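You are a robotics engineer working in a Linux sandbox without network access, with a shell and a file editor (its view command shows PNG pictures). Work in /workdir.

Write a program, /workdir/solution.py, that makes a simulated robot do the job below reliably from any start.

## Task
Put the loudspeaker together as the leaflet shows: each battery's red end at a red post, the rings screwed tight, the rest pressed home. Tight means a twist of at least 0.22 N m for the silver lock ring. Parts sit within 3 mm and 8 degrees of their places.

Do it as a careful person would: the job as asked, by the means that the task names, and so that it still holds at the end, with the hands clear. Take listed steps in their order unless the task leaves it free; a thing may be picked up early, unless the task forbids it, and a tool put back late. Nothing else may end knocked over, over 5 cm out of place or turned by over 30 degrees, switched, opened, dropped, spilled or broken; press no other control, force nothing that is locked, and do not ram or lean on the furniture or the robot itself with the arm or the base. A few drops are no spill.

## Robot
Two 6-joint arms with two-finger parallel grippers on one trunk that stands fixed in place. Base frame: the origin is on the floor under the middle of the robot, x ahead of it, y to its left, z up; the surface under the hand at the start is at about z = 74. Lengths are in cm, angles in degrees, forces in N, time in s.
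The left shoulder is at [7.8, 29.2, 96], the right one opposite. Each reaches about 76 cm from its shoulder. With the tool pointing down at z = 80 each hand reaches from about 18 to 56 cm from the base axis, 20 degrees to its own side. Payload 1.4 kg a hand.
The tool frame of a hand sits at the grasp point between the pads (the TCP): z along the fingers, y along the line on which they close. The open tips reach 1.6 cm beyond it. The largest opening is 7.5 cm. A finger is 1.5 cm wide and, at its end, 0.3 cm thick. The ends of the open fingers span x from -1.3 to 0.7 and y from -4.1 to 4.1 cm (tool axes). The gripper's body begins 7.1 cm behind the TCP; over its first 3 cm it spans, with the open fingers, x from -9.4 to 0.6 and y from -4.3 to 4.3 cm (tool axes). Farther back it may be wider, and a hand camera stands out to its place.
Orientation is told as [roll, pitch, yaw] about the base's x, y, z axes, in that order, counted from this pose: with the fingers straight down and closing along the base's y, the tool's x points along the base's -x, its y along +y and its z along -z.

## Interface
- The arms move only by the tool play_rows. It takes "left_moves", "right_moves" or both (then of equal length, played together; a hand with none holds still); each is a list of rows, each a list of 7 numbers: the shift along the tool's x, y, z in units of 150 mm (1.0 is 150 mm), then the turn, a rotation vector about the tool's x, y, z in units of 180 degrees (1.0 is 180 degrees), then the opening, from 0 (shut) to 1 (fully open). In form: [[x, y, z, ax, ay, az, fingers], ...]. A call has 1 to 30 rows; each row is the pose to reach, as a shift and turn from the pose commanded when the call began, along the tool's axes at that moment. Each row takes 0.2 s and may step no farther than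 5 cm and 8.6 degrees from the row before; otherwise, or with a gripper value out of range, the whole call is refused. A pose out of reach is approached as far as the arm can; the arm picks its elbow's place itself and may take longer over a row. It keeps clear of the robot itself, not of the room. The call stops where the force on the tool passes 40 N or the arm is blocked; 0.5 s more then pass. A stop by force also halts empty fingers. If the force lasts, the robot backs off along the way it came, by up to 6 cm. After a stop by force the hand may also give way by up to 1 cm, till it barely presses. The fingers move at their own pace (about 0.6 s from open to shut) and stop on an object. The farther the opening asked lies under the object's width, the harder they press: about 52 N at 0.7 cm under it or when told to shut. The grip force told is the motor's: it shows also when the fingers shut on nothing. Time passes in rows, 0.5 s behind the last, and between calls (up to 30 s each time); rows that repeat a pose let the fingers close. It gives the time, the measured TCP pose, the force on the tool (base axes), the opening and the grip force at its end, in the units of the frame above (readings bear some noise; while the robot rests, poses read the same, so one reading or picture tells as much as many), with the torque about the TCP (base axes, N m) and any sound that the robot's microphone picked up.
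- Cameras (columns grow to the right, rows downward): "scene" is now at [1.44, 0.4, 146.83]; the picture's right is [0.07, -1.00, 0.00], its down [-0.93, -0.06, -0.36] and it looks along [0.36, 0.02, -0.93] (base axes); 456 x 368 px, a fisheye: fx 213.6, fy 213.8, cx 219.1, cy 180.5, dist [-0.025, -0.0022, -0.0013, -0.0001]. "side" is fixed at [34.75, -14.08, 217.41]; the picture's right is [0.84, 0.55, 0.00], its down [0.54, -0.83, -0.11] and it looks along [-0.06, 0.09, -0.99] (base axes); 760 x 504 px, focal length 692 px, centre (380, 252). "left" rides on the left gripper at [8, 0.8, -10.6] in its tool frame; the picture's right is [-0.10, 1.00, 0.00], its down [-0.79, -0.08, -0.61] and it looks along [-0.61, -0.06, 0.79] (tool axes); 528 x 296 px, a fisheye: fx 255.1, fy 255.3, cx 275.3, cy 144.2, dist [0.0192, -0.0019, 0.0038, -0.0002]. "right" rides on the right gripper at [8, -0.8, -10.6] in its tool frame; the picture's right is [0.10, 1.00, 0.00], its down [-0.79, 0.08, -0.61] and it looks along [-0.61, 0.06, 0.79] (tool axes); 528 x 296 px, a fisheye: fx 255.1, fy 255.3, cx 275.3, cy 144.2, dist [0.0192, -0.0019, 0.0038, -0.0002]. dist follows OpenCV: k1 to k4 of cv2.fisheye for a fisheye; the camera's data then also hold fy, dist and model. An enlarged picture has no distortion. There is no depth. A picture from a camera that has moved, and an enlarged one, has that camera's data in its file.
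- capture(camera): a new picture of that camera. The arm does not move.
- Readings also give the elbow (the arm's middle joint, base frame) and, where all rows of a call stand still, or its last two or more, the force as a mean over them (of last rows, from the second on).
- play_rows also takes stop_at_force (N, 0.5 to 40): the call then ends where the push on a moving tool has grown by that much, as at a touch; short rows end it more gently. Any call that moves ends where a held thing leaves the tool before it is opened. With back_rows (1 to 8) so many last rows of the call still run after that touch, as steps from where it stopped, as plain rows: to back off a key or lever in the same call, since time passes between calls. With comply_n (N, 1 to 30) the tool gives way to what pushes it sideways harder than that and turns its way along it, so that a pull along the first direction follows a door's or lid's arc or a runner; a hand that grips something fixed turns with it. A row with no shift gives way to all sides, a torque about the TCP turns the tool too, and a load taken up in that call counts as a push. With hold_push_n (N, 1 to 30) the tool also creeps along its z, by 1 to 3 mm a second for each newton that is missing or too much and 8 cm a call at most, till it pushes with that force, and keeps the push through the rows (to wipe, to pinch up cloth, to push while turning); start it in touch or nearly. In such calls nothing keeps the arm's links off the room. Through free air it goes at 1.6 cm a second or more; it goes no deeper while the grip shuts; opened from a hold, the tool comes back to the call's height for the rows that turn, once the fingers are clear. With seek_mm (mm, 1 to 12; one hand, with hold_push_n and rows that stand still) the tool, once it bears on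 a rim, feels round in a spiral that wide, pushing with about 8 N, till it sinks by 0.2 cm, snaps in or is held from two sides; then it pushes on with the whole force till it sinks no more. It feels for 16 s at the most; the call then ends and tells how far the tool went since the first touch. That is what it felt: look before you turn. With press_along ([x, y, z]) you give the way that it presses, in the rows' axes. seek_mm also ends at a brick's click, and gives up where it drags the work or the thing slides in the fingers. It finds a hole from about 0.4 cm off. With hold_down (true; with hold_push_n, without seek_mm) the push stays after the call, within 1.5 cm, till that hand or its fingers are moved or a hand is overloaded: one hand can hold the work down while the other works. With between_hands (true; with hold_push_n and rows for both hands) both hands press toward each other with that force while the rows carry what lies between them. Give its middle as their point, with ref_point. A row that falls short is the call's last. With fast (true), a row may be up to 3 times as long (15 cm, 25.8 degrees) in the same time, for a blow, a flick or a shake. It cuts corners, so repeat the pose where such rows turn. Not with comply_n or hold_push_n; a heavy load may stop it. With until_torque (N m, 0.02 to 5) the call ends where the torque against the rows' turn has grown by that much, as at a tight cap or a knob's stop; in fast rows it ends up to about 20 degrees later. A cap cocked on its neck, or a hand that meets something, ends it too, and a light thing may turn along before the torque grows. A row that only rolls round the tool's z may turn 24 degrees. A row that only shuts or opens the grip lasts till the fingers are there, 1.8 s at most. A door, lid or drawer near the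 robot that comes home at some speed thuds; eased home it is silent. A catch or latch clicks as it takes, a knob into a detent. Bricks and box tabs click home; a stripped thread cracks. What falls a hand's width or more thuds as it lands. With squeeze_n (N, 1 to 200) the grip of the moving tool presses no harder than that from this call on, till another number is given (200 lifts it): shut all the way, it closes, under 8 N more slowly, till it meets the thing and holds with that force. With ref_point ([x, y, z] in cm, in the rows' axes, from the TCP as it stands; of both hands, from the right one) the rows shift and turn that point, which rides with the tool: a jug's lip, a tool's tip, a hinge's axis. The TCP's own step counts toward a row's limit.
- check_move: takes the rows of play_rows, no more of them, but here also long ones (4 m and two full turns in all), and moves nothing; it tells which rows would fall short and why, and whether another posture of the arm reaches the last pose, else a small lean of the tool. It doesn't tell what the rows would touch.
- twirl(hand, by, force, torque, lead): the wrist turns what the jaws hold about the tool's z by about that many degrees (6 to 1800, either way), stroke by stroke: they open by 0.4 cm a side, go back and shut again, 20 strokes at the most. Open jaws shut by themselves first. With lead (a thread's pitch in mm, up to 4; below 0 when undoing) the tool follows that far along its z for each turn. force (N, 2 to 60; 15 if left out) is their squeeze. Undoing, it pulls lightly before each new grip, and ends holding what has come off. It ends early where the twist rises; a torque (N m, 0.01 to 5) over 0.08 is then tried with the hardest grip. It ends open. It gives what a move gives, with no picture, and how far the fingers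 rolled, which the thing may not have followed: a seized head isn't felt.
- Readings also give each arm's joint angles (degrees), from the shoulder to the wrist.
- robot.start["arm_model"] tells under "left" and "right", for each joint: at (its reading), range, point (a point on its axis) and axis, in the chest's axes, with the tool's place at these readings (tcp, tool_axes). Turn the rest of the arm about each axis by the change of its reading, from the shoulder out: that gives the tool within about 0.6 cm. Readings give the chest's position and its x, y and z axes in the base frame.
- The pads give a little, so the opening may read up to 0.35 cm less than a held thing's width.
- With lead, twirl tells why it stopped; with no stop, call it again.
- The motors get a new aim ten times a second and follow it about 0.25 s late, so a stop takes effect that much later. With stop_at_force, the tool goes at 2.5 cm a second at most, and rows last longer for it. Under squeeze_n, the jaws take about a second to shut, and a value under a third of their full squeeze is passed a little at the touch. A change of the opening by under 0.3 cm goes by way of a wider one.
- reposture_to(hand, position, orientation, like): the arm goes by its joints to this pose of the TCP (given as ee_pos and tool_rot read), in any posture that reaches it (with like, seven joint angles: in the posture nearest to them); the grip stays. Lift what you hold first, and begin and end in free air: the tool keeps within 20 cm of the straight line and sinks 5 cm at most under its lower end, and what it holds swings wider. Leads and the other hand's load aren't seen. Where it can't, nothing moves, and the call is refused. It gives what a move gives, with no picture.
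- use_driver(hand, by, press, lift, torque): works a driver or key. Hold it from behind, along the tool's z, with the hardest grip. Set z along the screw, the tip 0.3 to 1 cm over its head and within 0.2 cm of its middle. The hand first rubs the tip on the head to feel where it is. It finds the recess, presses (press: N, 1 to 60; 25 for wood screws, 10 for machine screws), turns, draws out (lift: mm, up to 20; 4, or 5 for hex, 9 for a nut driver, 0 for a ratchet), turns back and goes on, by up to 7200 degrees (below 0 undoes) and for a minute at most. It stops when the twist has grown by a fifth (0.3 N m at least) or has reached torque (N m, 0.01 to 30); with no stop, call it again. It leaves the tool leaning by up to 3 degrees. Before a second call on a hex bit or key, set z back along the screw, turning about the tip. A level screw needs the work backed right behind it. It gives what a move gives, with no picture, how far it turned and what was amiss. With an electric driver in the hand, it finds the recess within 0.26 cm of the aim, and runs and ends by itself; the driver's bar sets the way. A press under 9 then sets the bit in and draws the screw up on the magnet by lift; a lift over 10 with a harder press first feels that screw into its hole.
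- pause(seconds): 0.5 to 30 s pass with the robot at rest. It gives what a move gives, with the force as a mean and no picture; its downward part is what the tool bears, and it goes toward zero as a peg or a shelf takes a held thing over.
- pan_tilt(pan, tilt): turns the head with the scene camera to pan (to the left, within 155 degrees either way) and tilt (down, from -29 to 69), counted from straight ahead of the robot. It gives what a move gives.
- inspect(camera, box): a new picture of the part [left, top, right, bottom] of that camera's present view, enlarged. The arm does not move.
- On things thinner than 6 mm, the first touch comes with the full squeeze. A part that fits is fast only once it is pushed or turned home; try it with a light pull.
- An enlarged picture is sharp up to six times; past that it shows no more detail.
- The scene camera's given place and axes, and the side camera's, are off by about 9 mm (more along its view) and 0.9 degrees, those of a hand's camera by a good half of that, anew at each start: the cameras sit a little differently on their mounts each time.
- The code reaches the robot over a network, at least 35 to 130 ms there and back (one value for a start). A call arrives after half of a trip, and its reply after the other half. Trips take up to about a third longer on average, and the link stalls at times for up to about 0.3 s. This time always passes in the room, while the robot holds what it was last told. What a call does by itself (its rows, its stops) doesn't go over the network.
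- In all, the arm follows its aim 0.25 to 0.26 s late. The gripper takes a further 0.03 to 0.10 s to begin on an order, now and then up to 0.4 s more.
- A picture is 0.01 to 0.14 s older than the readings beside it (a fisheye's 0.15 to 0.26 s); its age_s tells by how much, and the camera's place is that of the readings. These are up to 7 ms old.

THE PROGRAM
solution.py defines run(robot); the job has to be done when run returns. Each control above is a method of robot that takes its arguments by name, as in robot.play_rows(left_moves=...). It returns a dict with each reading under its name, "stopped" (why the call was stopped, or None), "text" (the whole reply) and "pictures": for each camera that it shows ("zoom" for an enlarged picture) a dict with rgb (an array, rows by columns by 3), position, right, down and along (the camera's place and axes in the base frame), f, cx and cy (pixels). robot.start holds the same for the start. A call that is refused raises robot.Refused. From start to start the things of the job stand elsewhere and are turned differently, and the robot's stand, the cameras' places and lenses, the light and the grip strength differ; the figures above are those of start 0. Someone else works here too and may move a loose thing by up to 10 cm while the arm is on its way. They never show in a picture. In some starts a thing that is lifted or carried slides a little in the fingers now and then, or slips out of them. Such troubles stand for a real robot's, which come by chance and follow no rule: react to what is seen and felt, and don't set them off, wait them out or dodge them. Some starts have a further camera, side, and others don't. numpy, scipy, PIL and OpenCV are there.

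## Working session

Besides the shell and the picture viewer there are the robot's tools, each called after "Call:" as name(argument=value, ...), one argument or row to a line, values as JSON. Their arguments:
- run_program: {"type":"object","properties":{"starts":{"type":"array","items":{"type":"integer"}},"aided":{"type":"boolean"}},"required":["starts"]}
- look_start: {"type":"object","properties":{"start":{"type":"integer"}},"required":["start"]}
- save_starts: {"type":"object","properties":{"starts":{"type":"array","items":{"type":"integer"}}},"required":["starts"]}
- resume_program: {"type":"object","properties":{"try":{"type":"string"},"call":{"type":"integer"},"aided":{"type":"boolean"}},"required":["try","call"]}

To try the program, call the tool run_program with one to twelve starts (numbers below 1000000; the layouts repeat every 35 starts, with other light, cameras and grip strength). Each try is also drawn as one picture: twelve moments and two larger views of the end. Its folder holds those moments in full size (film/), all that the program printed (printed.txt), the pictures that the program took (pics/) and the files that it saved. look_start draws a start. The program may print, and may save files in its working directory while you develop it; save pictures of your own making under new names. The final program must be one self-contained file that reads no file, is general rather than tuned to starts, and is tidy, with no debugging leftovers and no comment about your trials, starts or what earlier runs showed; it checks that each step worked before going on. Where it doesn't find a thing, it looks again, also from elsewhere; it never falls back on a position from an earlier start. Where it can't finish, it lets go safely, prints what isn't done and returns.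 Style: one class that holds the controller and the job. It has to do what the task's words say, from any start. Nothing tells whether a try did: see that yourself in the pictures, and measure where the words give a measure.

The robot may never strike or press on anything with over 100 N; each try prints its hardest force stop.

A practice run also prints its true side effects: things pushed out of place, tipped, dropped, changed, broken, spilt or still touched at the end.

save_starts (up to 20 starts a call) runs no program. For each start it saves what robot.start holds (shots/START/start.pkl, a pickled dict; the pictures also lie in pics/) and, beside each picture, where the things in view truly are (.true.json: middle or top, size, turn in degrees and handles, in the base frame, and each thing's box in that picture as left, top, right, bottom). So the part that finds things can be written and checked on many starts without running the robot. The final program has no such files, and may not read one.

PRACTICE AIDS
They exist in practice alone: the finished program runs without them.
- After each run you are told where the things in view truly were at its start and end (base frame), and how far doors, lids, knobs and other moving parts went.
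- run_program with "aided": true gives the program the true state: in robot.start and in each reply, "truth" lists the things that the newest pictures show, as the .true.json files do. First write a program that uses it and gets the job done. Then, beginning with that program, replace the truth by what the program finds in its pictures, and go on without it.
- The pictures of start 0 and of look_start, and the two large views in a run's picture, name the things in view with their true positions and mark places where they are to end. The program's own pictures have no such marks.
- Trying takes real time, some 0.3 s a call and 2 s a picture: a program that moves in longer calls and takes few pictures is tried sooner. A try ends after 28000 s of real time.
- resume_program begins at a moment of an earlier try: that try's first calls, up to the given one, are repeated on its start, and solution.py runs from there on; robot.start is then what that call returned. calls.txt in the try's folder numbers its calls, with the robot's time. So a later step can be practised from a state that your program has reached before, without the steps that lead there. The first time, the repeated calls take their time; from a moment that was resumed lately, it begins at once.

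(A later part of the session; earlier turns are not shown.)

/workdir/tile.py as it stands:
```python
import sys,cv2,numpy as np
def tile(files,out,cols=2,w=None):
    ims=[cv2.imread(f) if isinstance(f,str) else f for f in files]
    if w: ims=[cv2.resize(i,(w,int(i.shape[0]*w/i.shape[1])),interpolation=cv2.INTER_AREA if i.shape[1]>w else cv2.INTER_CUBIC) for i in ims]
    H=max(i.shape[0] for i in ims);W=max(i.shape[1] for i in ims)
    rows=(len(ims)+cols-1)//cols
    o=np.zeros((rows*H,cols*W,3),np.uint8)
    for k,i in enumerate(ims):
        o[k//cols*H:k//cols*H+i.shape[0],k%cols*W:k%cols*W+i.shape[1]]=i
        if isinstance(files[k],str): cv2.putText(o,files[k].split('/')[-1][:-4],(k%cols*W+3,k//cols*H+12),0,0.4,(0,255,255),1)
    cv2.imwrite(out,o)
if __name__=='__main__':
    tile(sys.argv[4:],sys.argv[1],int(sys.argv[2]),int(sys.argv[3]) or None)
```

```bash
cd /workdir && sed -n 1,270p src/60_handling.py
```

```text
    # ------------------------------------------------------------ choosing grasps

    def stances(self, arm, kind, pose, grasps, spare, lifts=(0,), every=1, fine=False):
        """For each grasp of a part at a pose: the least cost, and the spun and lifted pose that has it."""
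        spins = PARTS[kind].spins[::every if len(PARTS[kind].spins) > 2 else 1]
        poses = np.array([shift(0, 0, lift) @ pose @ spin for lift in lifts for spin in spins])
        costs = np.full((len(grasps.tools), len(poses)), np.inf)
        downward = grasps.tools[:, :3, 2] @ poses[:, 2, :3].T < -0.5
        level = np.abs(grasps.tools[:, :3, 1] @ poses[:, 2, :3].T) < 0.6
        for width in np.unique(grasps.widths):
            rows, columns = np.nonzero(downward & level & (grasps.widths == width)[:, None])
            if len(rows):
                costs[rows, columns] = stance_cost(arm, self.maps, poses[columns] @ grasps.tools[rows], width, spare, fine)
        costs += np.repeat(np.array(lifts) * 2 + (np.array(lifts) > 0), len(spins))
        return costs.min(1), poses[costs.argmin(1)]

    def seat_ways(self, arm, kind, seat, grasps):
        """For each grasp: what it costs to put the part in its seat, and the pose at which it is let go."""
        lifts = np.unique(np.linspace(0, PARTS[kind].let_go, 4))
        costs, poses = self.stances(arm, kind, seat, grasps, 0.4, lifts, fine=True)
        crosswise = ((poses @ grasps.tools)[:, :3, 1] @ self.case.pose[:3, 0]) ** 2
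        costs = 1.5 * costs + crosswise * shape_of(kind).radius / 2 + end_on_cost(arm, kind, grasps) + lip_cost(kind, grasps)
        return Record(grasps=grasps, costs=costs, poses=poses, final=np.ones(len(costs), bool))

    def stopovers(self, thing):
        """Poses in which a part can be laid down on free, flat spots of the bench, or else where it lay."""
        kind, shape = thing.kind, shape_of(thing.kind)
        top, bottom = widened(self.maps[0], min(shape.radius, 4) + 2), -widened(-self.ground, min(shape.radius, 4) + 0.5)
        spots = PLAN_GRID[::4, ::4].reshape(-1, 3)
        spots = spots[((top - bottom)[cells_of(spots)] < 0.2) & (apply(inverse(self.case.pose), spots)[:, 0] > TABLE_EDGE + 7)]
        spots = np.unique([spots[np.linalg.norm(spots[:, :2] - aim, axis=1).argmin()] for aim in HANDY_SPOTS], axis=0)
        poses = []
        for pose in resting_poses(kind, 30):
            foot = apply(pose, shape.points)[:, 2].min()
            if foot > -2.85:
                poses += [shift(x, y, self.ground[cells_of(np.array([x, y]))] - foot) @ pose for x, y, _ in spots]
        footprints = [cells_of(apply(pose, shape.specks)) for pose in poses]
        return np.array([pose for pose, cells in zip(poses, footprints)
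                         if self.maps[4][cells].max() - self.ground[cells].min() < MARGINS[4] + 0.2] or [thing.pose])

    def stopover_ways(self, arm, thing, stopovers, grasps):
        """For each stopover and grasp: the cost of picking up, and the cost and pose of putting down.

        A part may be put down tilted about the jaws' axis, and then drops onto its base or its side:
        by a little, or by more if it is flat or lay on its head.
        """
        flat = thing.kind in FLAT_KINDS
        angles = np.array((0, -13, 13, -26, 26, -39, 39)[:7 if thing.pose[2, 2] < -0.6 else 5 if flat else 3])
        swings = np.array([shift(FINGERTIP) @ turn(Y, degrees) @ shift(-FINGERTIP) for degrees in angles])
        rises = flat * 0.75 * shape_of(thing.kind).high[0] * np.abs(np.sin(np.radians(angles)))
        found = [[self.stances(arm, thing.kind, pose, Record(tools=grasps.tools @ swung, widths=grasps.widths), 0.8, [rise], 2)
                  for pose in stopovers] for swung, rise in zip(swings, rises)]
        costs, poses = (np.array([[item[k] for item in row] for row in found]) for k in (0, 1))
        poses = poses @ (grasps.tools @ swings[:, None] @ np.linalg.inv(grasps.tools))[:, None]
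        uprightness, at_rest = poses[..., 2, 2], stopovers[:, None, 2, 2]
        topples = np.where(at_rest > 0.9, flat & (uprightness > 0.85), (uprightness < at_rest - 0.2) & (uprightness > -0.44))
        steep, odd = np.abs(angles)[:, None, None], np.array([[oddness(thing.kind, pose)] for pose in stopovers])
        putting = np.where((steep < 20) | topples, costs + 3 * np.sqrt(steep / 13) + 60 * odd, np.inf)
        best = putting.argmin(0)
        return costs[0], putting.min(0), np.take_along_axis(poses, best[None, ..., None, None], 0)[0]

    def add_detours(self, thing, ways):
        """Lowers the costs in each arm's ways to a seat by laying the part down and gripping it anew."""
        grasps, stopovers = grasps_of(thing.kind), self.stopovers(thing)
        stopovers = stopovers[stopovers[:, 2, 2] > -0.9]
        tables = [self.stopover_ways(arm, thing, stopovers, grasps) for arm in self.arms]
        for _ in range(3):
            onward = np.min([(picking + grasps.costs + way.costs).min(1) for (picking, _, _), way in zip(tables, ways)], 0)
            for (_, putting, poses), way in zip(tables, ways):
                costs = putting + onward[:, None] + DETOUR
                better = np.flatnonzero(costs.min(0) < way.costs)
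                way.costs[better], way.final[better] = costs.min(0)[better], False
                way.poses[better] = poses[costs.argmin(0)[better], better]

    def grasp_plan(self, arm, thing, way):
        """The cheapest grasp with which an arm can pick a part up and take it on its way."""
        grasps, able = way.grasps, np.flatnonzero(np.isfinite(way.costs))
        if not len(able):
            return Record(cost=np.inf)
        some = Record(tools=grasps.tools[able], widths=grasps.widths[able])
        picking, picks = self.stances(arm, thing.kind, thing.pose, some, 1.2, every=36 if grasps.rough else 1)
        total = picking + (grasps.costs + way.costs)[able]
        best = able[total.argmin()]
        return Record(cost=total.min(), arm=arm, thing=thing, way=way, grasp=grasps.tools[best], width=grasps.widths[best],
                      spin=inverse(thing.pose) @ picks[total.argmin()], place=way.poses[best], final=way.final[best])

    def best_plan(self, thing, ways):
        return min((self.grasp_plan(arm, thing, way) for arm, way in zip(self.arms, ways)), key=lambda plan: plan.cost)

    def fetch_plan(self, thing):
        """The easiest way to get hold of a part at all, in order to lay it down nearer."""
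        self.remap(without=thing)
        stopovers, grasps = self.stopovers(thing), grasps_of(thing.kind)
        stopovers = stopovers[[oddness(thing.kind, pose) == 0 for pose in stopovers]]
        square = [open_way(grasps, self.stopover_ways(arm, thing, stopovers, grasps)[1].min(0, initial=14) / 2)
                  for arm in self.arms]
        rough = [rough_way(arm, thing) for arm in self.arms]
        return min(self.best_plan(thing, square), self.best_plan(thing, rough), key=lambda plan: plan.cost)

    def neighbours(self, thing):
        """The loose parts that lie close enough to a part to be in the fingers' way, the nearest first."""
        def gap(other):
            return length(middle_of(other) - middle_of(thing)) - shape_of(other.kind).radius - shape_of(thing.kind).radius
        return sorted((other for other in self.things if not other.seated and other is not thing and gap(other) < 2.5), key=gap)

    def choose(self, kind, seat):
        """The best plan for bringing a loose part of a kind to a seat, or else for clearing the way to one.

        A part that lies on the case goes first.
        """
        grasps, plans = grasps_of(kind), []
        if not self.loose(kind):
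            raise Setback(f'no {kind} is in sight')
        others = [other for name, other in self.steps if name == kind and other is not seat and not self.done(kind, other)]
        for thing in self.on_case(kind) or self.loose(kind):
            self.remap(without=thing)
            ways = [self.seat_ways(arm, kind, seat, grasps) for arm in self.arms]
            plan = self.best_plan(thing, ways)
            elsewhere = [self.best_plan(thing, [self.seat_ways(arm, kind, other, grasps) for arm in self.arms]).cost
                         for other in others]
            plan.thing, plan.ways, plan.regret = thing, ways, min(plan.cost, 35) - min([*elsewhere, 35])
            plans.append(plan)
        for plan in sorted(plans, key=lambda plan: plan.regret):
            if plan.cost > 2 * DETOUR:
                fetch = self.fetch_plan(plan.thing)
                if not np.isfinite(fetch.cost):
                    continue
                if not fetch.way.grasps.rough and plan.cost > fetch.cost + DETOUR + 4:
                    self.add_detours(plan.thing, plan.ways)
                    plan = self.best_plan(plan.thing, plan.ways)
                return plan if plan.cost < fetch.cost + 6 * DETOUR else fetch
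            return plan
        for neighbour in [other for plan in plans for other in self.neighbours(plan.thing)]:
            fetch = self.fetch_plan(neighbour)
            if np.isfinite(fetch.cost):
                return fetch
        self.doubted += [(kind, middle_of(thing)) for thing in self.loose(kind)]
        raise Setback(f'the {kind} cannot be gripped as it lies')

    def shut_off_later(self, thing):
        """Tells whether a part will be much harder to reach once the steps before its own are done."""
        last = max(index for index, (kind, _) in enumerate(self.steps) if kind == thing.kind)
        built = [new_thing(kind, seat) for kind, seat in self.steps[:last]]
        gone = {kind for kind, _ in self.steps[:last]} - {thing.kind}
        others, costs = [other for other in self.things if other is not thing], []
        for things in others, built + [other for other in others if other.kind not in gone]:
            self.maps = relief(self.ground, things)
            costs.append(min(self.stances(arm, thing.kind, thing.pose, grasps_of(thing.kind), 1.2)[0].min() for arm in self.arms))
        self.remap()
        return costs[1] >= costs[0] + 3.5

    def present_grasp(self, arm):
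        return Record(tools=inverse(arm.held.grip)[None], widths=np.array([arm.held.width]))

    # ------------------------------------------------------------ picking up and putting down

    def pinch(self, arm, width, rough):
        """Shuts the jaws on a part, gently first so that it can settle between them.  Tells whether they hold it."""
        for squeeze, openings in (8, (width + 0.4, width + 0.4, width, 0.0, 0.0)), (200, (0.0, 0.0)):
            self.set_jaws(arm, *openings, squeeze_n=squeeze)
            if not max(width - 0.6 - 2.5 * rough, 0.15) < arm.width < width + 0.3 + 0.3 * rough:
                self.set_jaws(arm, min(width + 1.2, 7.5))
                return False
        return True

    def correct_stance(self, arm, thing, grasp):
        """Looks once more at a part between the open jaws, since a stretched arm is not quite where it reads."""
        before, thing.spread = thing.pose, thing.spread + covariance(0.25, 1)
        self.fix_on_thing(arm, thing)
        distance, degrees = apart(before @ grasp, thing.pose @ grasp)
        if distance > 1.5 or degrees > 15:
            raise Setback(f'the {thing.kind} does not lie between the jaws as it should')
        self.settle(arm, thing.pose @ grasp, 0.12, 0.09, 3.0)

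    def pick(self, plan):
        """Picks a part up.  Gives the plan as it was revised at close sight, or None if the part needs another."""
        arm, thing = plan.arm, plan.thing
        self.remap()
        self.engage(arm)
        above = self.raised(arm, thing.pose @ plan.spin @ plan.grasp, 5.0)
        self.travel(arm, vantage(arm, above, middle_of(thing)), min(plan.width + 2.0, 7.5))
        self.fix_on_thing(arm, thing, anew=True)
        self.remap(without=thing)
        expected, rough = plan.cost, plan.way.grasps.rough
        plan = self.grasp_plan(arm, thing, rough_way(arm, thing) if rough else plan.way)
        if plan.cost > expected + DETOUR:
            return None
        self.remap()
        planned = thing.pose @ plan.spin @ plan.grasp
        self.travel(arm, self.raised(arm, shift(2.4 * way_out(planned)) @ planned, 0), min(plan.width + 1.2, 7.5))
        self.fix_on_thing(arm, thing)
        tool = thing.pose @ plan.spin @ plan.grasp
        if apart(tool, planned)[1] > 15:
            return None
        self.settle(arm, self.raised(arm, shift(2.0 * way_out(tool)) @ tool, 0), 0.28, 0.6, 4.0, tries=2)
        self.settle(arm, tool, 0.12, 0.09, 2.0)
        if arm.joints[2] < STRETCHED:
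            self.correct_stance(arm, thing, plan.spin @ plan.grasp)
        grip = inverse(true_tool(arm)) @ thing.pose @ plan.spin
        if not self.pinch(arm, plan.width, rough):
            raise Setback(f'the grip on the {thing.kind} missed')
        self.handled.add(thing.kind)
        arm.held, thing.width, self.fastened = thing, arm.width + 0.15 if rough else plan.width, False
        thing.grip = squared(thing.kind, grip) if rough else shift(0, -(grip @ plan.grasp)[1, 3], 0) @ grip
        self.remap()
        self.withdraw(arm, 2.5)
        self.fix_in_hand(arm)
        return plan

    def release(self, arm):
        """Opens the jaws as wide as there is room for, and takes the hand away."""
        thing, tool = arm.held, true_tool(arm)
        thing.pose, thing.grip, thing.spread = tool @ thing.grip, None, covariance(0.25, 5)
        arm.held, above = None, (shift(0, 0, 0.35) @ tool)[None]
        roomy = [opening for opening in thing.width + np.array([0.9, 1.4])
                 if np.isfinite(crowding_cost(arm, self.maps, above, thing.width, opening + 0.5)[0])]
        self.set_jaws(arm, min(max(roomy, default=thing.width + 0.5), 7.5))
        self.withdraw(arm, 2.5)

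    def put_down(self, arm, pose):
        """Sets the held part down on the bench and sees how it has come to rest."""
        thing = arm.held
        pose = grounded(thing.kind, pose, self.ground)
        tool, points = pose @ inverse(thing.grip), apply(pose, shape_of(thing.kind).points)
        foot = apply(inverse(tool), points[points[:, 2] < points[:, 2].min() + 0.1].mean(0))
        self.travel(arm, self.raised(arm, tool, 1.5))
        self.settle(arm, shift(0, 0, 1.2) @ tool, 0.3, 0.4, 2.5, foot)
        self.sink(arm, tool, foot, 2.0)
        self.ease(arm)
        self.release(arm)
        thing.pose = grounded(thing.kind, shift(middle_of(thing)) @ nearest_rest(thing.kind, pose), self.ground)
        thing.spread = covariance((0.5, 0.5, 0.05), (2, 2, 8))
        self.withdraw(arm, 2.0)
        self.fix_on_thing(arm, thing, anew=True)

    def lay_down(self, arm):
        """Puts the held part on a handy spot, the right way up if the arm can."""
        thing, shape = arm.held, shape_of(arm.held.kind)
        self.remap()
        stopovers = self.stopovers(thing)
        _, costs, poses = self.stopover_ways(arm, thing, stopovers, self.present_grasp(arm))
        costs = costs[:, 0] + 100 * np.array([oddness(thing.kind, pose) for pose in stopovers])
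        if costs.min() < 32:
            return self.put_down(arm, poses[costs.argmin(), 0])
        # No rest suits the grip: the part goes down as near to one as the hand can hold it.
        spots = np.unique(np.array([apply(pose, shape.middle)[:2] for pose in stopovers]).round(1), axis=0)
        poses = np.vstack([shift(*spot, MAT) @ ATTITUDES @ shift(-apply(thing.grip, shape.middle)) @ thing.grip for spot in spots])
        poses[:, 2, 3] += 0.5 - gaps(self.ground, poses, shape.specks)
        tools, tilts = poses @ inverse(thing.grip), np.degrees(np.arccos(poses[:, 2, 2].clip(-1, 1)))
        costs = np.min([np.abs(tilts - rest) / 3 + 160 * oddness(thing.kind, turn(X, rest)) for rest in PARTS[thing.kind].rests], 0)
        costs += np.minimum(stance_cost(arm, self.maps, tools, thing.width, 0.8), 40 + posture_cost(arm, tools))
        self.put_down(arm, poses[costs.argmin()])

    # ------------------------------------------------------------ putting in

    def sink(self, arm, goal, point, limit, floor=-np.inf, rim=np.inf, snug=np.inf, frail=False):
        """Lets the tool down its line in `goal`, pushing harder, up to a limit, whenever it stalls.

        It ends at a snap, at the height `floor`, or early at a stall over the height `rim`, where it
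        pushes hardly at all on something frail.  Stalled over `snug`, it wiggles.  Gives the height reached.
        """
        height, force = (apply(true_tool(arm), point) - apply(goal, point))[2], 0.0
        with suppress(Stopped):
            for _ in range(24):
                if self.fastened or force > limit or height < floor + 0.08:
                    break
                before, height = height, self.bear(arm, goal, point, force, min(0.4, max(height - floor, 0.1)))
                if before - height < 0.1 and not self.fastened:
                    caught = force >= 2 or (frail and height > rim)
```

View /workdir/runs/026_start105/film.png

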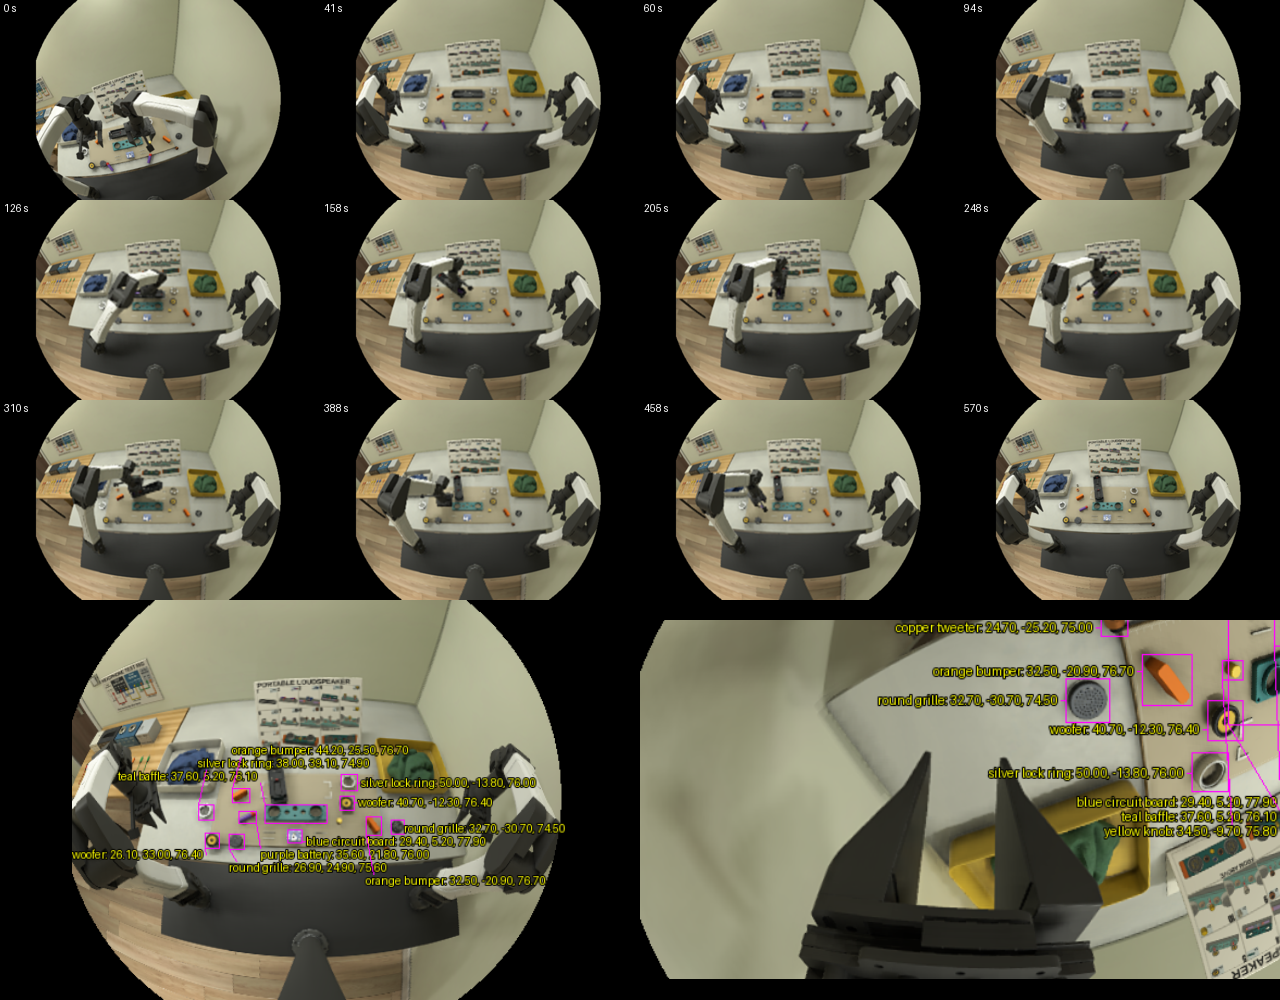

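View /workdir/runs/026_start138/film.png

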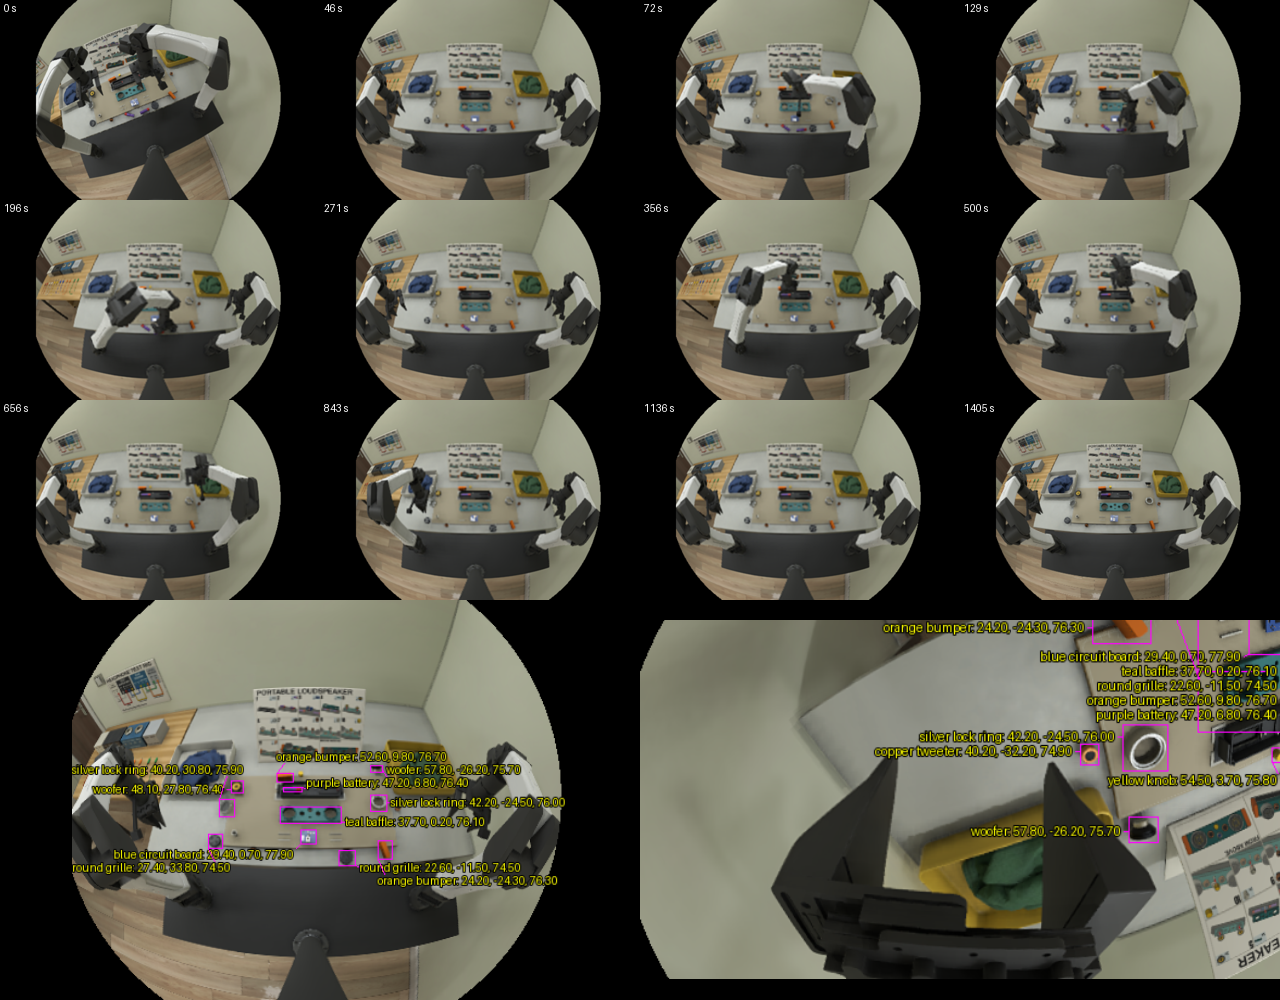

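```bash
cd /workdir && sed -n 40,170p runs/026_start105/calls.txt | cut -c1-170; ls runs/026_start105/film; python3 tile.py v.png 4 400 runs/026_start105/pics/{052,056,057,061,074,077,086,095,105,112,119,126,135,144,152,159}_zoom.png
```

```text
40 101.8 s play_rows
41 101.9 s inspect
42 103.2 s reposture_to
43 109.2 s play_rows
44 109.3 s inspect
45 109.4 s inspect
46 111.3 s play_rows
47 112.5 s play_rows
48 113.6 s play_rows
49 113.7 s inspect
50 115.2 s play_rows
51 116.4 s play_rows
52 117.6 s play_rows
53 118.7 s play_rows
54 119.9 s play_rows
55 125.7 s play_rows
56 126.8 s play_rows
57 132.6 s play_rows
58 134.0 s play_rows
59 134.0 s inspect
60 135.4 s play_rows
61 136.9 s play_rows
62 137.0 s inspect
63 139.3 s play_rows
64 145.1 s play_rows
65 146.7 s play_rows
66 147.6 s reposture_to
67 152.3 s play_rows
68 158.1 s play_rows
69 158.1 s inspect
70 160.6 s play_rows
71 166.3 s play_rows
72 167.9 s play_rows
73 173.3 s play_rows
74 181.0 s play_rows
75 182.0 s play_rows
76 182.1 s inspect
77 185.7 s play_rows
78 191.5 s play_rows
79 193.0 s play_rows
80 199.6 s play_rows
81 200.6 s play_rows
82 201.5 s reposture_to
83 205.5 s play_rows
84 205.5 s inspect
85 207.4 s play_rows
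86 213.2 s play_rows
87 214.8 s play_rows
88 218.7 s play_rows
89 224.8 s play_rows
90 224.8 s inspect
91 226.7 s play_rows
92 227.9 s play_rows
93 229.5 s play_rows
94 234.6 s play_rows
95 238.8 s play_rows
96 238.8 s inspect
97 240.6 s play_rows
98 246.3 s play_rows
99 247.9 s play_rows
100 252.1 s play_rows
101 259.1 s play_rows
102 259.2 s inspect
103 262.3 s play_rows
104 268.1 s play_rows
105 269.6 s play_rows
106 270.4 s reposture_to
107 276.8 s play_rows
108 282.3 s play_rows
109 282.4 s inspect
110 284.5 s play_rows
111 285.6 s play_rows
112 287.2 s play_rows
113 287.9 s reposture_to
114 293.1 s play_rows
115 300.4 s play_rows
116 301.7 s play_rows
117 301.8 s inspect
118 303.9 s play_rows
119 309.7 s play_rows
120 311.3 s play_rows
121 317.9 s play_rows
122 318.8 s play_rows
123 323.2 s play_rows
124 323.2 s inspect
125 325.1 s play_rows
126 326.2 s play_rows
127 327.8 s play_rows
128 332.0 s play_rows
129 338.0 s play_rows
130 338.1 s inspect
131 345.9 s play_rows
132 346.7 s reposture_to
133 350.8 s play_rows
134 350.9 s inspect
135 353.8 s play_rows
136 353.8 s inspect
137 355.0 s play_rows
138 356.8 s play_rows
139 359.7 s play_rows
140 360.8 s play_rows
141 362.5 s play_rows
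142 362.5 s inspect
143 368.6 s play_rows
144 368.6 s inspect
145 370.6 s play_rows
146 372.2 s play_rows
147 377.2 s play_rows
148 378.3 s play_rows
149 379.5 s play_rows
150 380.7 s play_rows
151 381.8 s play_rows
152 383.0 s play_rows
153 384.2 s play_rows
154 385.5 s play_rows
155 386.7 s play_rows
156 388.2 s play_rows
157 389.6 s play_rows
158 389.7 s inspect
159 391.0 s reposture_to
160 395.6 s play_rows
161 395.6 s inspect
162 395.7 s inspect
163 395.8 s inspect
164 396.6 s inspect
165 406.1 s play_rows
166 406.2 s inspect
167 408.5 s play_rows
168 408.6 s inspect
169 410.4 s play_rows
170 411.7 s play_rows
00_0s.png
01_41s.png
02_60s.png
03_94s.png
04_126s.png
05_158s.png
06_205s.png
07_248s.png
08_310s.png
09_388s.png
10_458s.png
11_570s.png
```

View /workdir/v.png

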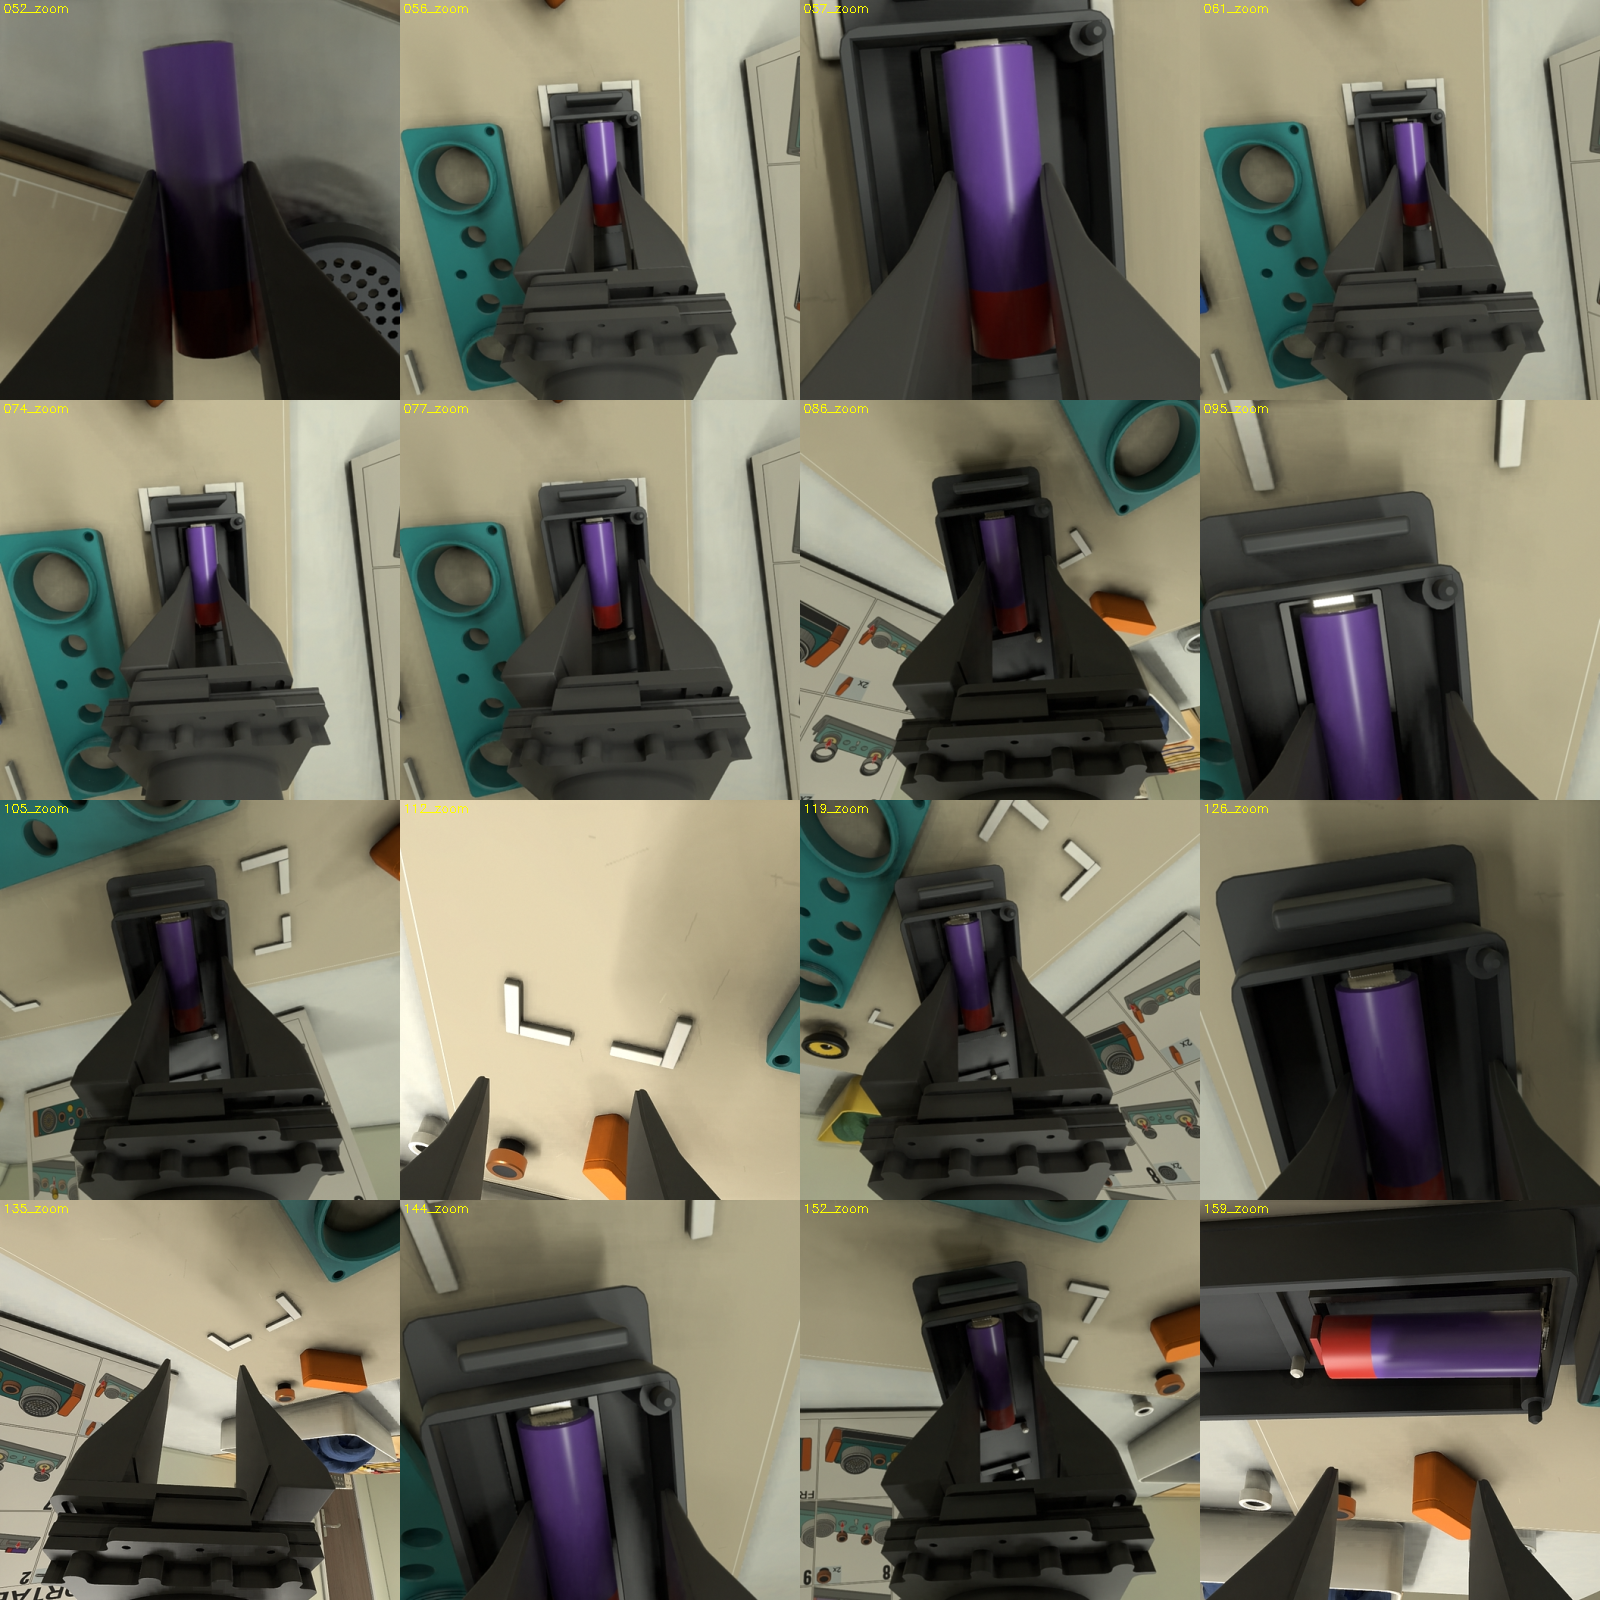

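```bash
cd /workdir && sed -n 270,500p src/60_handling.py
```

```text
                    caught = force >= 2 or (frail and height > rim)
                    if caught and height > snug:
                        sways = wiggles(1 + force / 3 if force else 0.8)
                        before, height = height, self.bear(arm, goal, point, max(force - 1, 0.7), 0.1, sways)
                    if caught and height > rim:
                        break
                    if before - height < 0.15:
                        force += 2 + force // 4
                if before - height > 0.6:
                    force = min(force, 2)
        return height

    def observe(self, arm, seat):
        """Measures the kit and checks the grip in one picture."""
        thing, shape = arm.held, shape_of(arm.held.kind)
        target = apply(seat, shape.middle)
        view = self.hand_view(arm, (target + apply(true_tool(arm) @ thing.grip, shape.middle)) / 2, 12.0)
        fit = self.fit_in_hand(arm, view, False)
        slide, degrees = apart(thing.grip @ shift(shape.middle), fit.pose @ shift(shape.middle))
        if fit.support < 0.5 or slide > 0.12 or degrees * shape.radius > 8:
            self.fix_in_hand(arm)
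        self.locate_hand(arm, view, target)

    def insert(self, arm, seat, place):
        """Sets the held part in its seat, or as far in as the fingers can follow it."""
        thing, spec, shape = arm.held, PARTS[arm.held.kind], shape_of(arm.held.kind)
        way = self.seat_ways(arm, thing.kind, seat, self.present_grasp(arm))
        place = way.poses[0] if np.isfinite(way.costs[0]) else place
        lift = max((apply(place, shape.middle) - apply(seat, shape.middle))[2].round(2), 0)
        seat, aside = shift(0, 0, -lift) @ place, np.zeros(3)
        target = apply(seat, shape.middle) * [1, 1, 0] + apply(seat, shape.points)[:, 2].min() * Z
        foot = apply(inverse(seat), target)

        def tool_at(height):
            return shift(aside + height * Z) @ seat @ inverse(thing.grip)

        def offset():
            return apply(true_tool(arm) @ thing.grip, foot) - target

        def lined_up():
            """Settles where the shoulder alone will lower the part to its hole, and checks that by sight."""
            degrees = min(2.0, 9 / shape.radius), min(2.0, 9 / shape.radius), spec.twist
            for _ in range(3):
                goal = swung_up(arm, tool_at(spec.mouth), 0.8 + spec.entry - spec.mouth)
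                self.settle(arm, goal, 0.04, 0.4, degrees, apply(thing.grip, foot))
                before = offset()
                self.observe(arm, seat)
                if length((offset() - before) * [1, 1, 0.3]) < 0.07:
                    break
            goal = swung_up(arm, tool_at(spec.mouth), offset()[2] - aside[2] - spec.mouth)
            return length(motion_between(apply(thing.grip, foot), goal, true_tool(arm))[:2]) < 0.3

        def sunk(slack):
            """Works the part down, and tells by sound or sight whether it is in."""
            height = self.sink(arm, tool_at(0), apply(thing.grip, foot), spec.push, lift or -np.inf, rim, spec.snug, spec.frail)
            self.ease(arm, 1.5 * self.fastened)
            if self.fastened:
                return True
            self.observe(arm, seat)
            return (min(offset()[2], height + 0.15) < max(spec.snug, lift + 0.15) + slack
                    and length(offset()[:2]) < spec.play + slack / 2
                    and deviation(thing.kind, true_tool(arm) @ thing.grip, seat)[2] < spec.slant)

        rim, jams = max(spec.mouth - (0.55 if spec.frail else 0.25), 0.5), 0
        self.travel(arm, self.raised(arm, tool_at(spec.entry), 1.4))
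        self.observe(arm, seat)
        for ahead, across in NUDGES:
            sight = unit(target - (true_tool(arm) @ arm.mount)[:3, 3])
            aside += ahead * unit(sight * [1, 1, 0]) + across * unit(np.cross(Z, sight))
            if not (lined_up() or lined_up()):
                raise Setback(f'the {thing.kind} cannot be lined up')
            self.touched = True
            self.lower(arm, offset()[2] - aside[2] - spec.mouth + min(0.45, spec.mouth - lift))
            for slack in 0, 0.05, 0.1:
                if sunk(slack):
                    return
                if offset()[2] > rim or length(offset()[:2]) > 0.7:
                    break
            jams += spec.frail and offset()[2] < rim
            if jams > 1:
                break
            # The height at which the part stalled is known, so it tells the pictures' error along their sight.
            error = min(offset()[2] - spec.entry, offset()[2] - spec.mouth, key=abs)
            aside = sight * sight[2] / (sight[2] ** 2 + 0.45) * error * (abs(error) < 0.3)
            self.follow(arm, self.line(arm, shift(0, 0, spec.entry + 1.2 - offset()[2]) @ true_tool(arm), 3.0))
            self.renew_command(arm)
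        raise Setback(f'the {thing.kind} does not go in')

    def measure_seated(self, arm, thing, seat):
        """Looks at a part that should be in its seat.  Gives how far it is aside, too high and tilted."""
        kind, shape, point = thing.kind, shape_of(thing.kind), middle_of(thing)
        view = self.hand_view(arm, point, 12.0)
        self.locate_hand(arm, view, point)
        view = self.hand_view(arm, point, shape.radius + 1.0) if shape.radius < 5 else view
        view.pose = true_tool(arm) @ arm.mount
        edges_at = part_edges(kind, seat, self.seated())
        starts = [thing.pose] + [shift(0, 0, height) @ seat for height in (0, 0.35, 0.7)]
        fit = best_fit(view, edges_at, starts, covariance((0.1, 0.1, 0.3), 3), 0.15, shape.middle, seat, 0.7)
        if fit.support < 0.6:
            starts = [fit.pose, *leanings(kind, shift(0, 0, 0.4) @ seat, min(12, 40 / shape.radius))]
            fit = best_fit(view, edges_at, starts, covariance((0.2, 0.2, 0.4), 8), 0.15, shape.middle, seat, 0.7)
        if fit.support > 0.45:
            thing.pose = fit.pose
        elif not self.fastened and fit.length > 3 * shape.radius:
            self.look_nearby(arm, thing)
        return deviation(kind, thing.pose, seat)

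    def look_nearby(self, arm, thing):
        """Finds a part near the seat that it has left, or else forgets it."""
        thing.spread = covariance((0.7, 0.7, 0.4), 10)
        try:
            self.fix_on_thing(arm, thing, anew=True, least=0.55)
        except Setback:
            self.forget(thing)
            self.doubted = []
            raise

    # ------------------------------------------------------------ pressing home

    def press_plan(self, arm, pose, spot):
        """The easiest pose in which the fingertips of an arm rest on a spot of a part."""
        tools = ATTITUDES.copy()
        if spot.closing is not None:
            tools = tools[np.abs(tools[:, :3, 1] @ pose[:3, :3] @ spot.closing) > 0.96]
        tools[:, :3, 3] = apply(pose, spot.point) - tools[:, :3, :3] @ FINGERTIP
        costs = stance_cost(arm, self.maps, tools, spot.opening, 0, fine=True)
        costs += np.abs(tools[:, 2, 1]) * 10 * min(spot.opening, 1)
        return Record(cost=costs.min() + 2 * arm.parked, arm=arm, tool=tools[costs.argmin()])

    def hover(self, thing, seat, spot):
        """Brings the handier arm's fingertips over a spot of a part in its seat.  Gives the plan for pressing there."""
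        self.remap(without=thing)
        plan = min((self.press_plan(arm, seat, spot) for arm in self.arms), key=lambda plan: plan.cost)
        self.remap()
        if not np.isfinite(plan.cost):
            raise Setback(f'the {thing.kind} cannot be reached in its place')
        plan.proud = max(deviation(thing.kind, thing.pose, seat)[1], 0)
        self.engage(plan.arm)
        self.travel(plan.arm, self.raised(plan.arm, plan.tool, plan.proud + 1.5), spot.opening)
        return plan

    def press_home(self, thing, seat, spot, hard):
        """Pushes a part down with the fingertips till it snaps in; if `hard`, with wiggles.  Gives the arm that did it."""
        plan, point = self.hover(thing, seat, spot), apply(seat, spot.point)
        arm = plan.arm
        self.locate_hand(arm, self.hand_view(arm, point, 12), point)
        self.settle(arm, swung_up(arm, shift(0, 0, plan.proud) @ plan.tool, 0.7), 0.08, 0.35, 3, FINGERTIP)
        self.lower(arm, 1.1)
        limit = 20 if hard else 14
        if thing.kind in FLAT_KINDS and angle(thing.pose[:3, 2], Z) > 5:
            # One edge rests on the rim of the recess: the part has to slide downhill before it bears a push.
            downhill, limit = unit(thing.pose[:3, 2] * [1, 1, 0]), 7
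            self.bear(arm, plan.tool, FINGERTIP, 3, 0.2, np.outer((0, 0, 0.8, 1.6, 2.4, 2.4, 2.4, 1.2, 0, 0), downhill))
        self.sink(arm, plan.tool, FINGERTIP, limit, -0.7, snug=-np.inf if hard else np.inf)
        self.ease(arm)
        self.withdraw(arm, 2.5)
        return arm

    # ------------------------------------------------------------ screwing

    def screw_plan(self, arm, seat):
        """The run of tool poses, clockwise round a ring, with which an arm turns it farthest."""
        grasps, best = grasps_of('ring'), Record(cost=np.inf)
        poses = shift(seat[:3, 3]) @ np.array([turn(Z, degrees) for degrees in range(176, -180, -SCREW_STEP)])
        for grasp, cost in zip(grasps.tools, grasps.costs):
            if grasp[2, 2] < -0.55 and grasp[2, 0] < 0.05 and apply(grasp, FINGERTIP)[2] > 0.3:
                costs = stance_cost(arm, self.maps, poses @ grasp, 5.6, 1.6)
                for count in range(4, 19):
                    runs = np.convolve(np.minimum(costs, 1e6), np.ones(count) / count, 'valid') + cost + 30 / count
                    if runs.min() + arm.parked < min(best.cost, 1e3):
                        tools = shift(0, 0, 0.2) @ poses[runs.argmin():][:count] @ grasp
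                        best = Record(cost=runs.min() + arm.parked, arm=arm, tools=tools)
        return best

    def grip_ring(self, arm, tool, squeeze):
        self.settle(arm, tool, 0.3, 0.25, 3, tries=1)
        self.set_jaws(arm, 0.0, 0.0, 0.0, 0.0, squeeze_n=squeeze)
        if not 5.0 < arm.width < 5.9:
            raise Setback('the grip on the ring missed')

    def turn_ring(self, arm, tools):
        """Takes the gripping hand through poses.  Gives the twist (N m) that the wrist bears at the end."""
        self.follow(arm, tools, rest=2, free=False)
        lag = solve_joints(arm.name, arm.command) - arm.joints - lead_of(arm, arm.joints, arm.way)
        return lag[5] * STIFFNESS[5] / tools[-1][2, 2]

    def leave_ring(self, arm):
        self.ease(arm)
        self.set_jaws(arm, 7.2, 7.2)

    def run_down(self, arm, tools):
        """A long stroke with a light grip, which slips before the thread is in danger.  Gives its twist."""
        twist_at_end = TIGHT
        self.grip_ring(arm, tools[0], 13)
        with suppress(Stopped):
            twist_at_end = self.turn_ring(arm, shift(0, 0, -0.15) @ tools[1:])
        self.leave_ring(arm)
        self.follow(arm, tools[::-1], rest=1)
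        return twist_at_end

    def tighten(self, arm, tool, centre, wanted):
        """A short stroke in small steps with a hard grip.  Tells whether the wanted twist was reached."""
        self.grip_ring(arm, tool, 45)
        start, degrees, borne = true_tool(arm), 0.0, 0.0
        while borne < wanted and degrees < 3 * SCREW_STEP:
            degrees += np.clip((wanted - borne) / 0.06, 1.5, 4)
            borne = self.turn_ring(arm, [motion_about(centre, np.radians([0, 0, 0, 0, 0, -degrees])) @ start])
        self.leave_ring(arm)
        return borne >= wanted

    def screw_tight(self, ring, seat):
        """Runs a ring down its thread and tightens it.  Gives the arm that did it."""
        self.remap(without=ring)
        plan = min((self.screw_plan(arm, seat) for arm in self.arms), key=lambda plan: plan.cost)
        self.remap()
        if not np.isfinite(plan.cost):
            raise Setback('the ring cannot be turned')
        arm, centre, stroke = plan.arm, seat[:3, 3], SCREW_STEP * (len(plan.tools) - 1)
        self.engage(arm)
        for tool in plan.tools[-1], plan.tools[0]:
            self.travel(arm, self.raised(arm, tool, 2.2), 7.2)
            self.locate_hand(arm, self.hand_view(arm, centre, 12), centre)
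        for _ in range(3 + 2 * THREAD // stroke):
            self.twists.append(self.run_down(arm, plan.tools))
            free, turned = np.clip(np.median(self.twists[:4]), 0.08, 0.2), stroke * len(self.twists)
            if turned > THREAD + 40 or (turned > THREAD / 2 and self.twists[-1] > free + 0.15):
                if self.tighten(arm, plan.tools[0], centre, free + TIGHT):
                    self.fastened = True
                    self.withdraw(arm, 2.5)
                    return arm
        raise Setback('the ring does not get tight')
```

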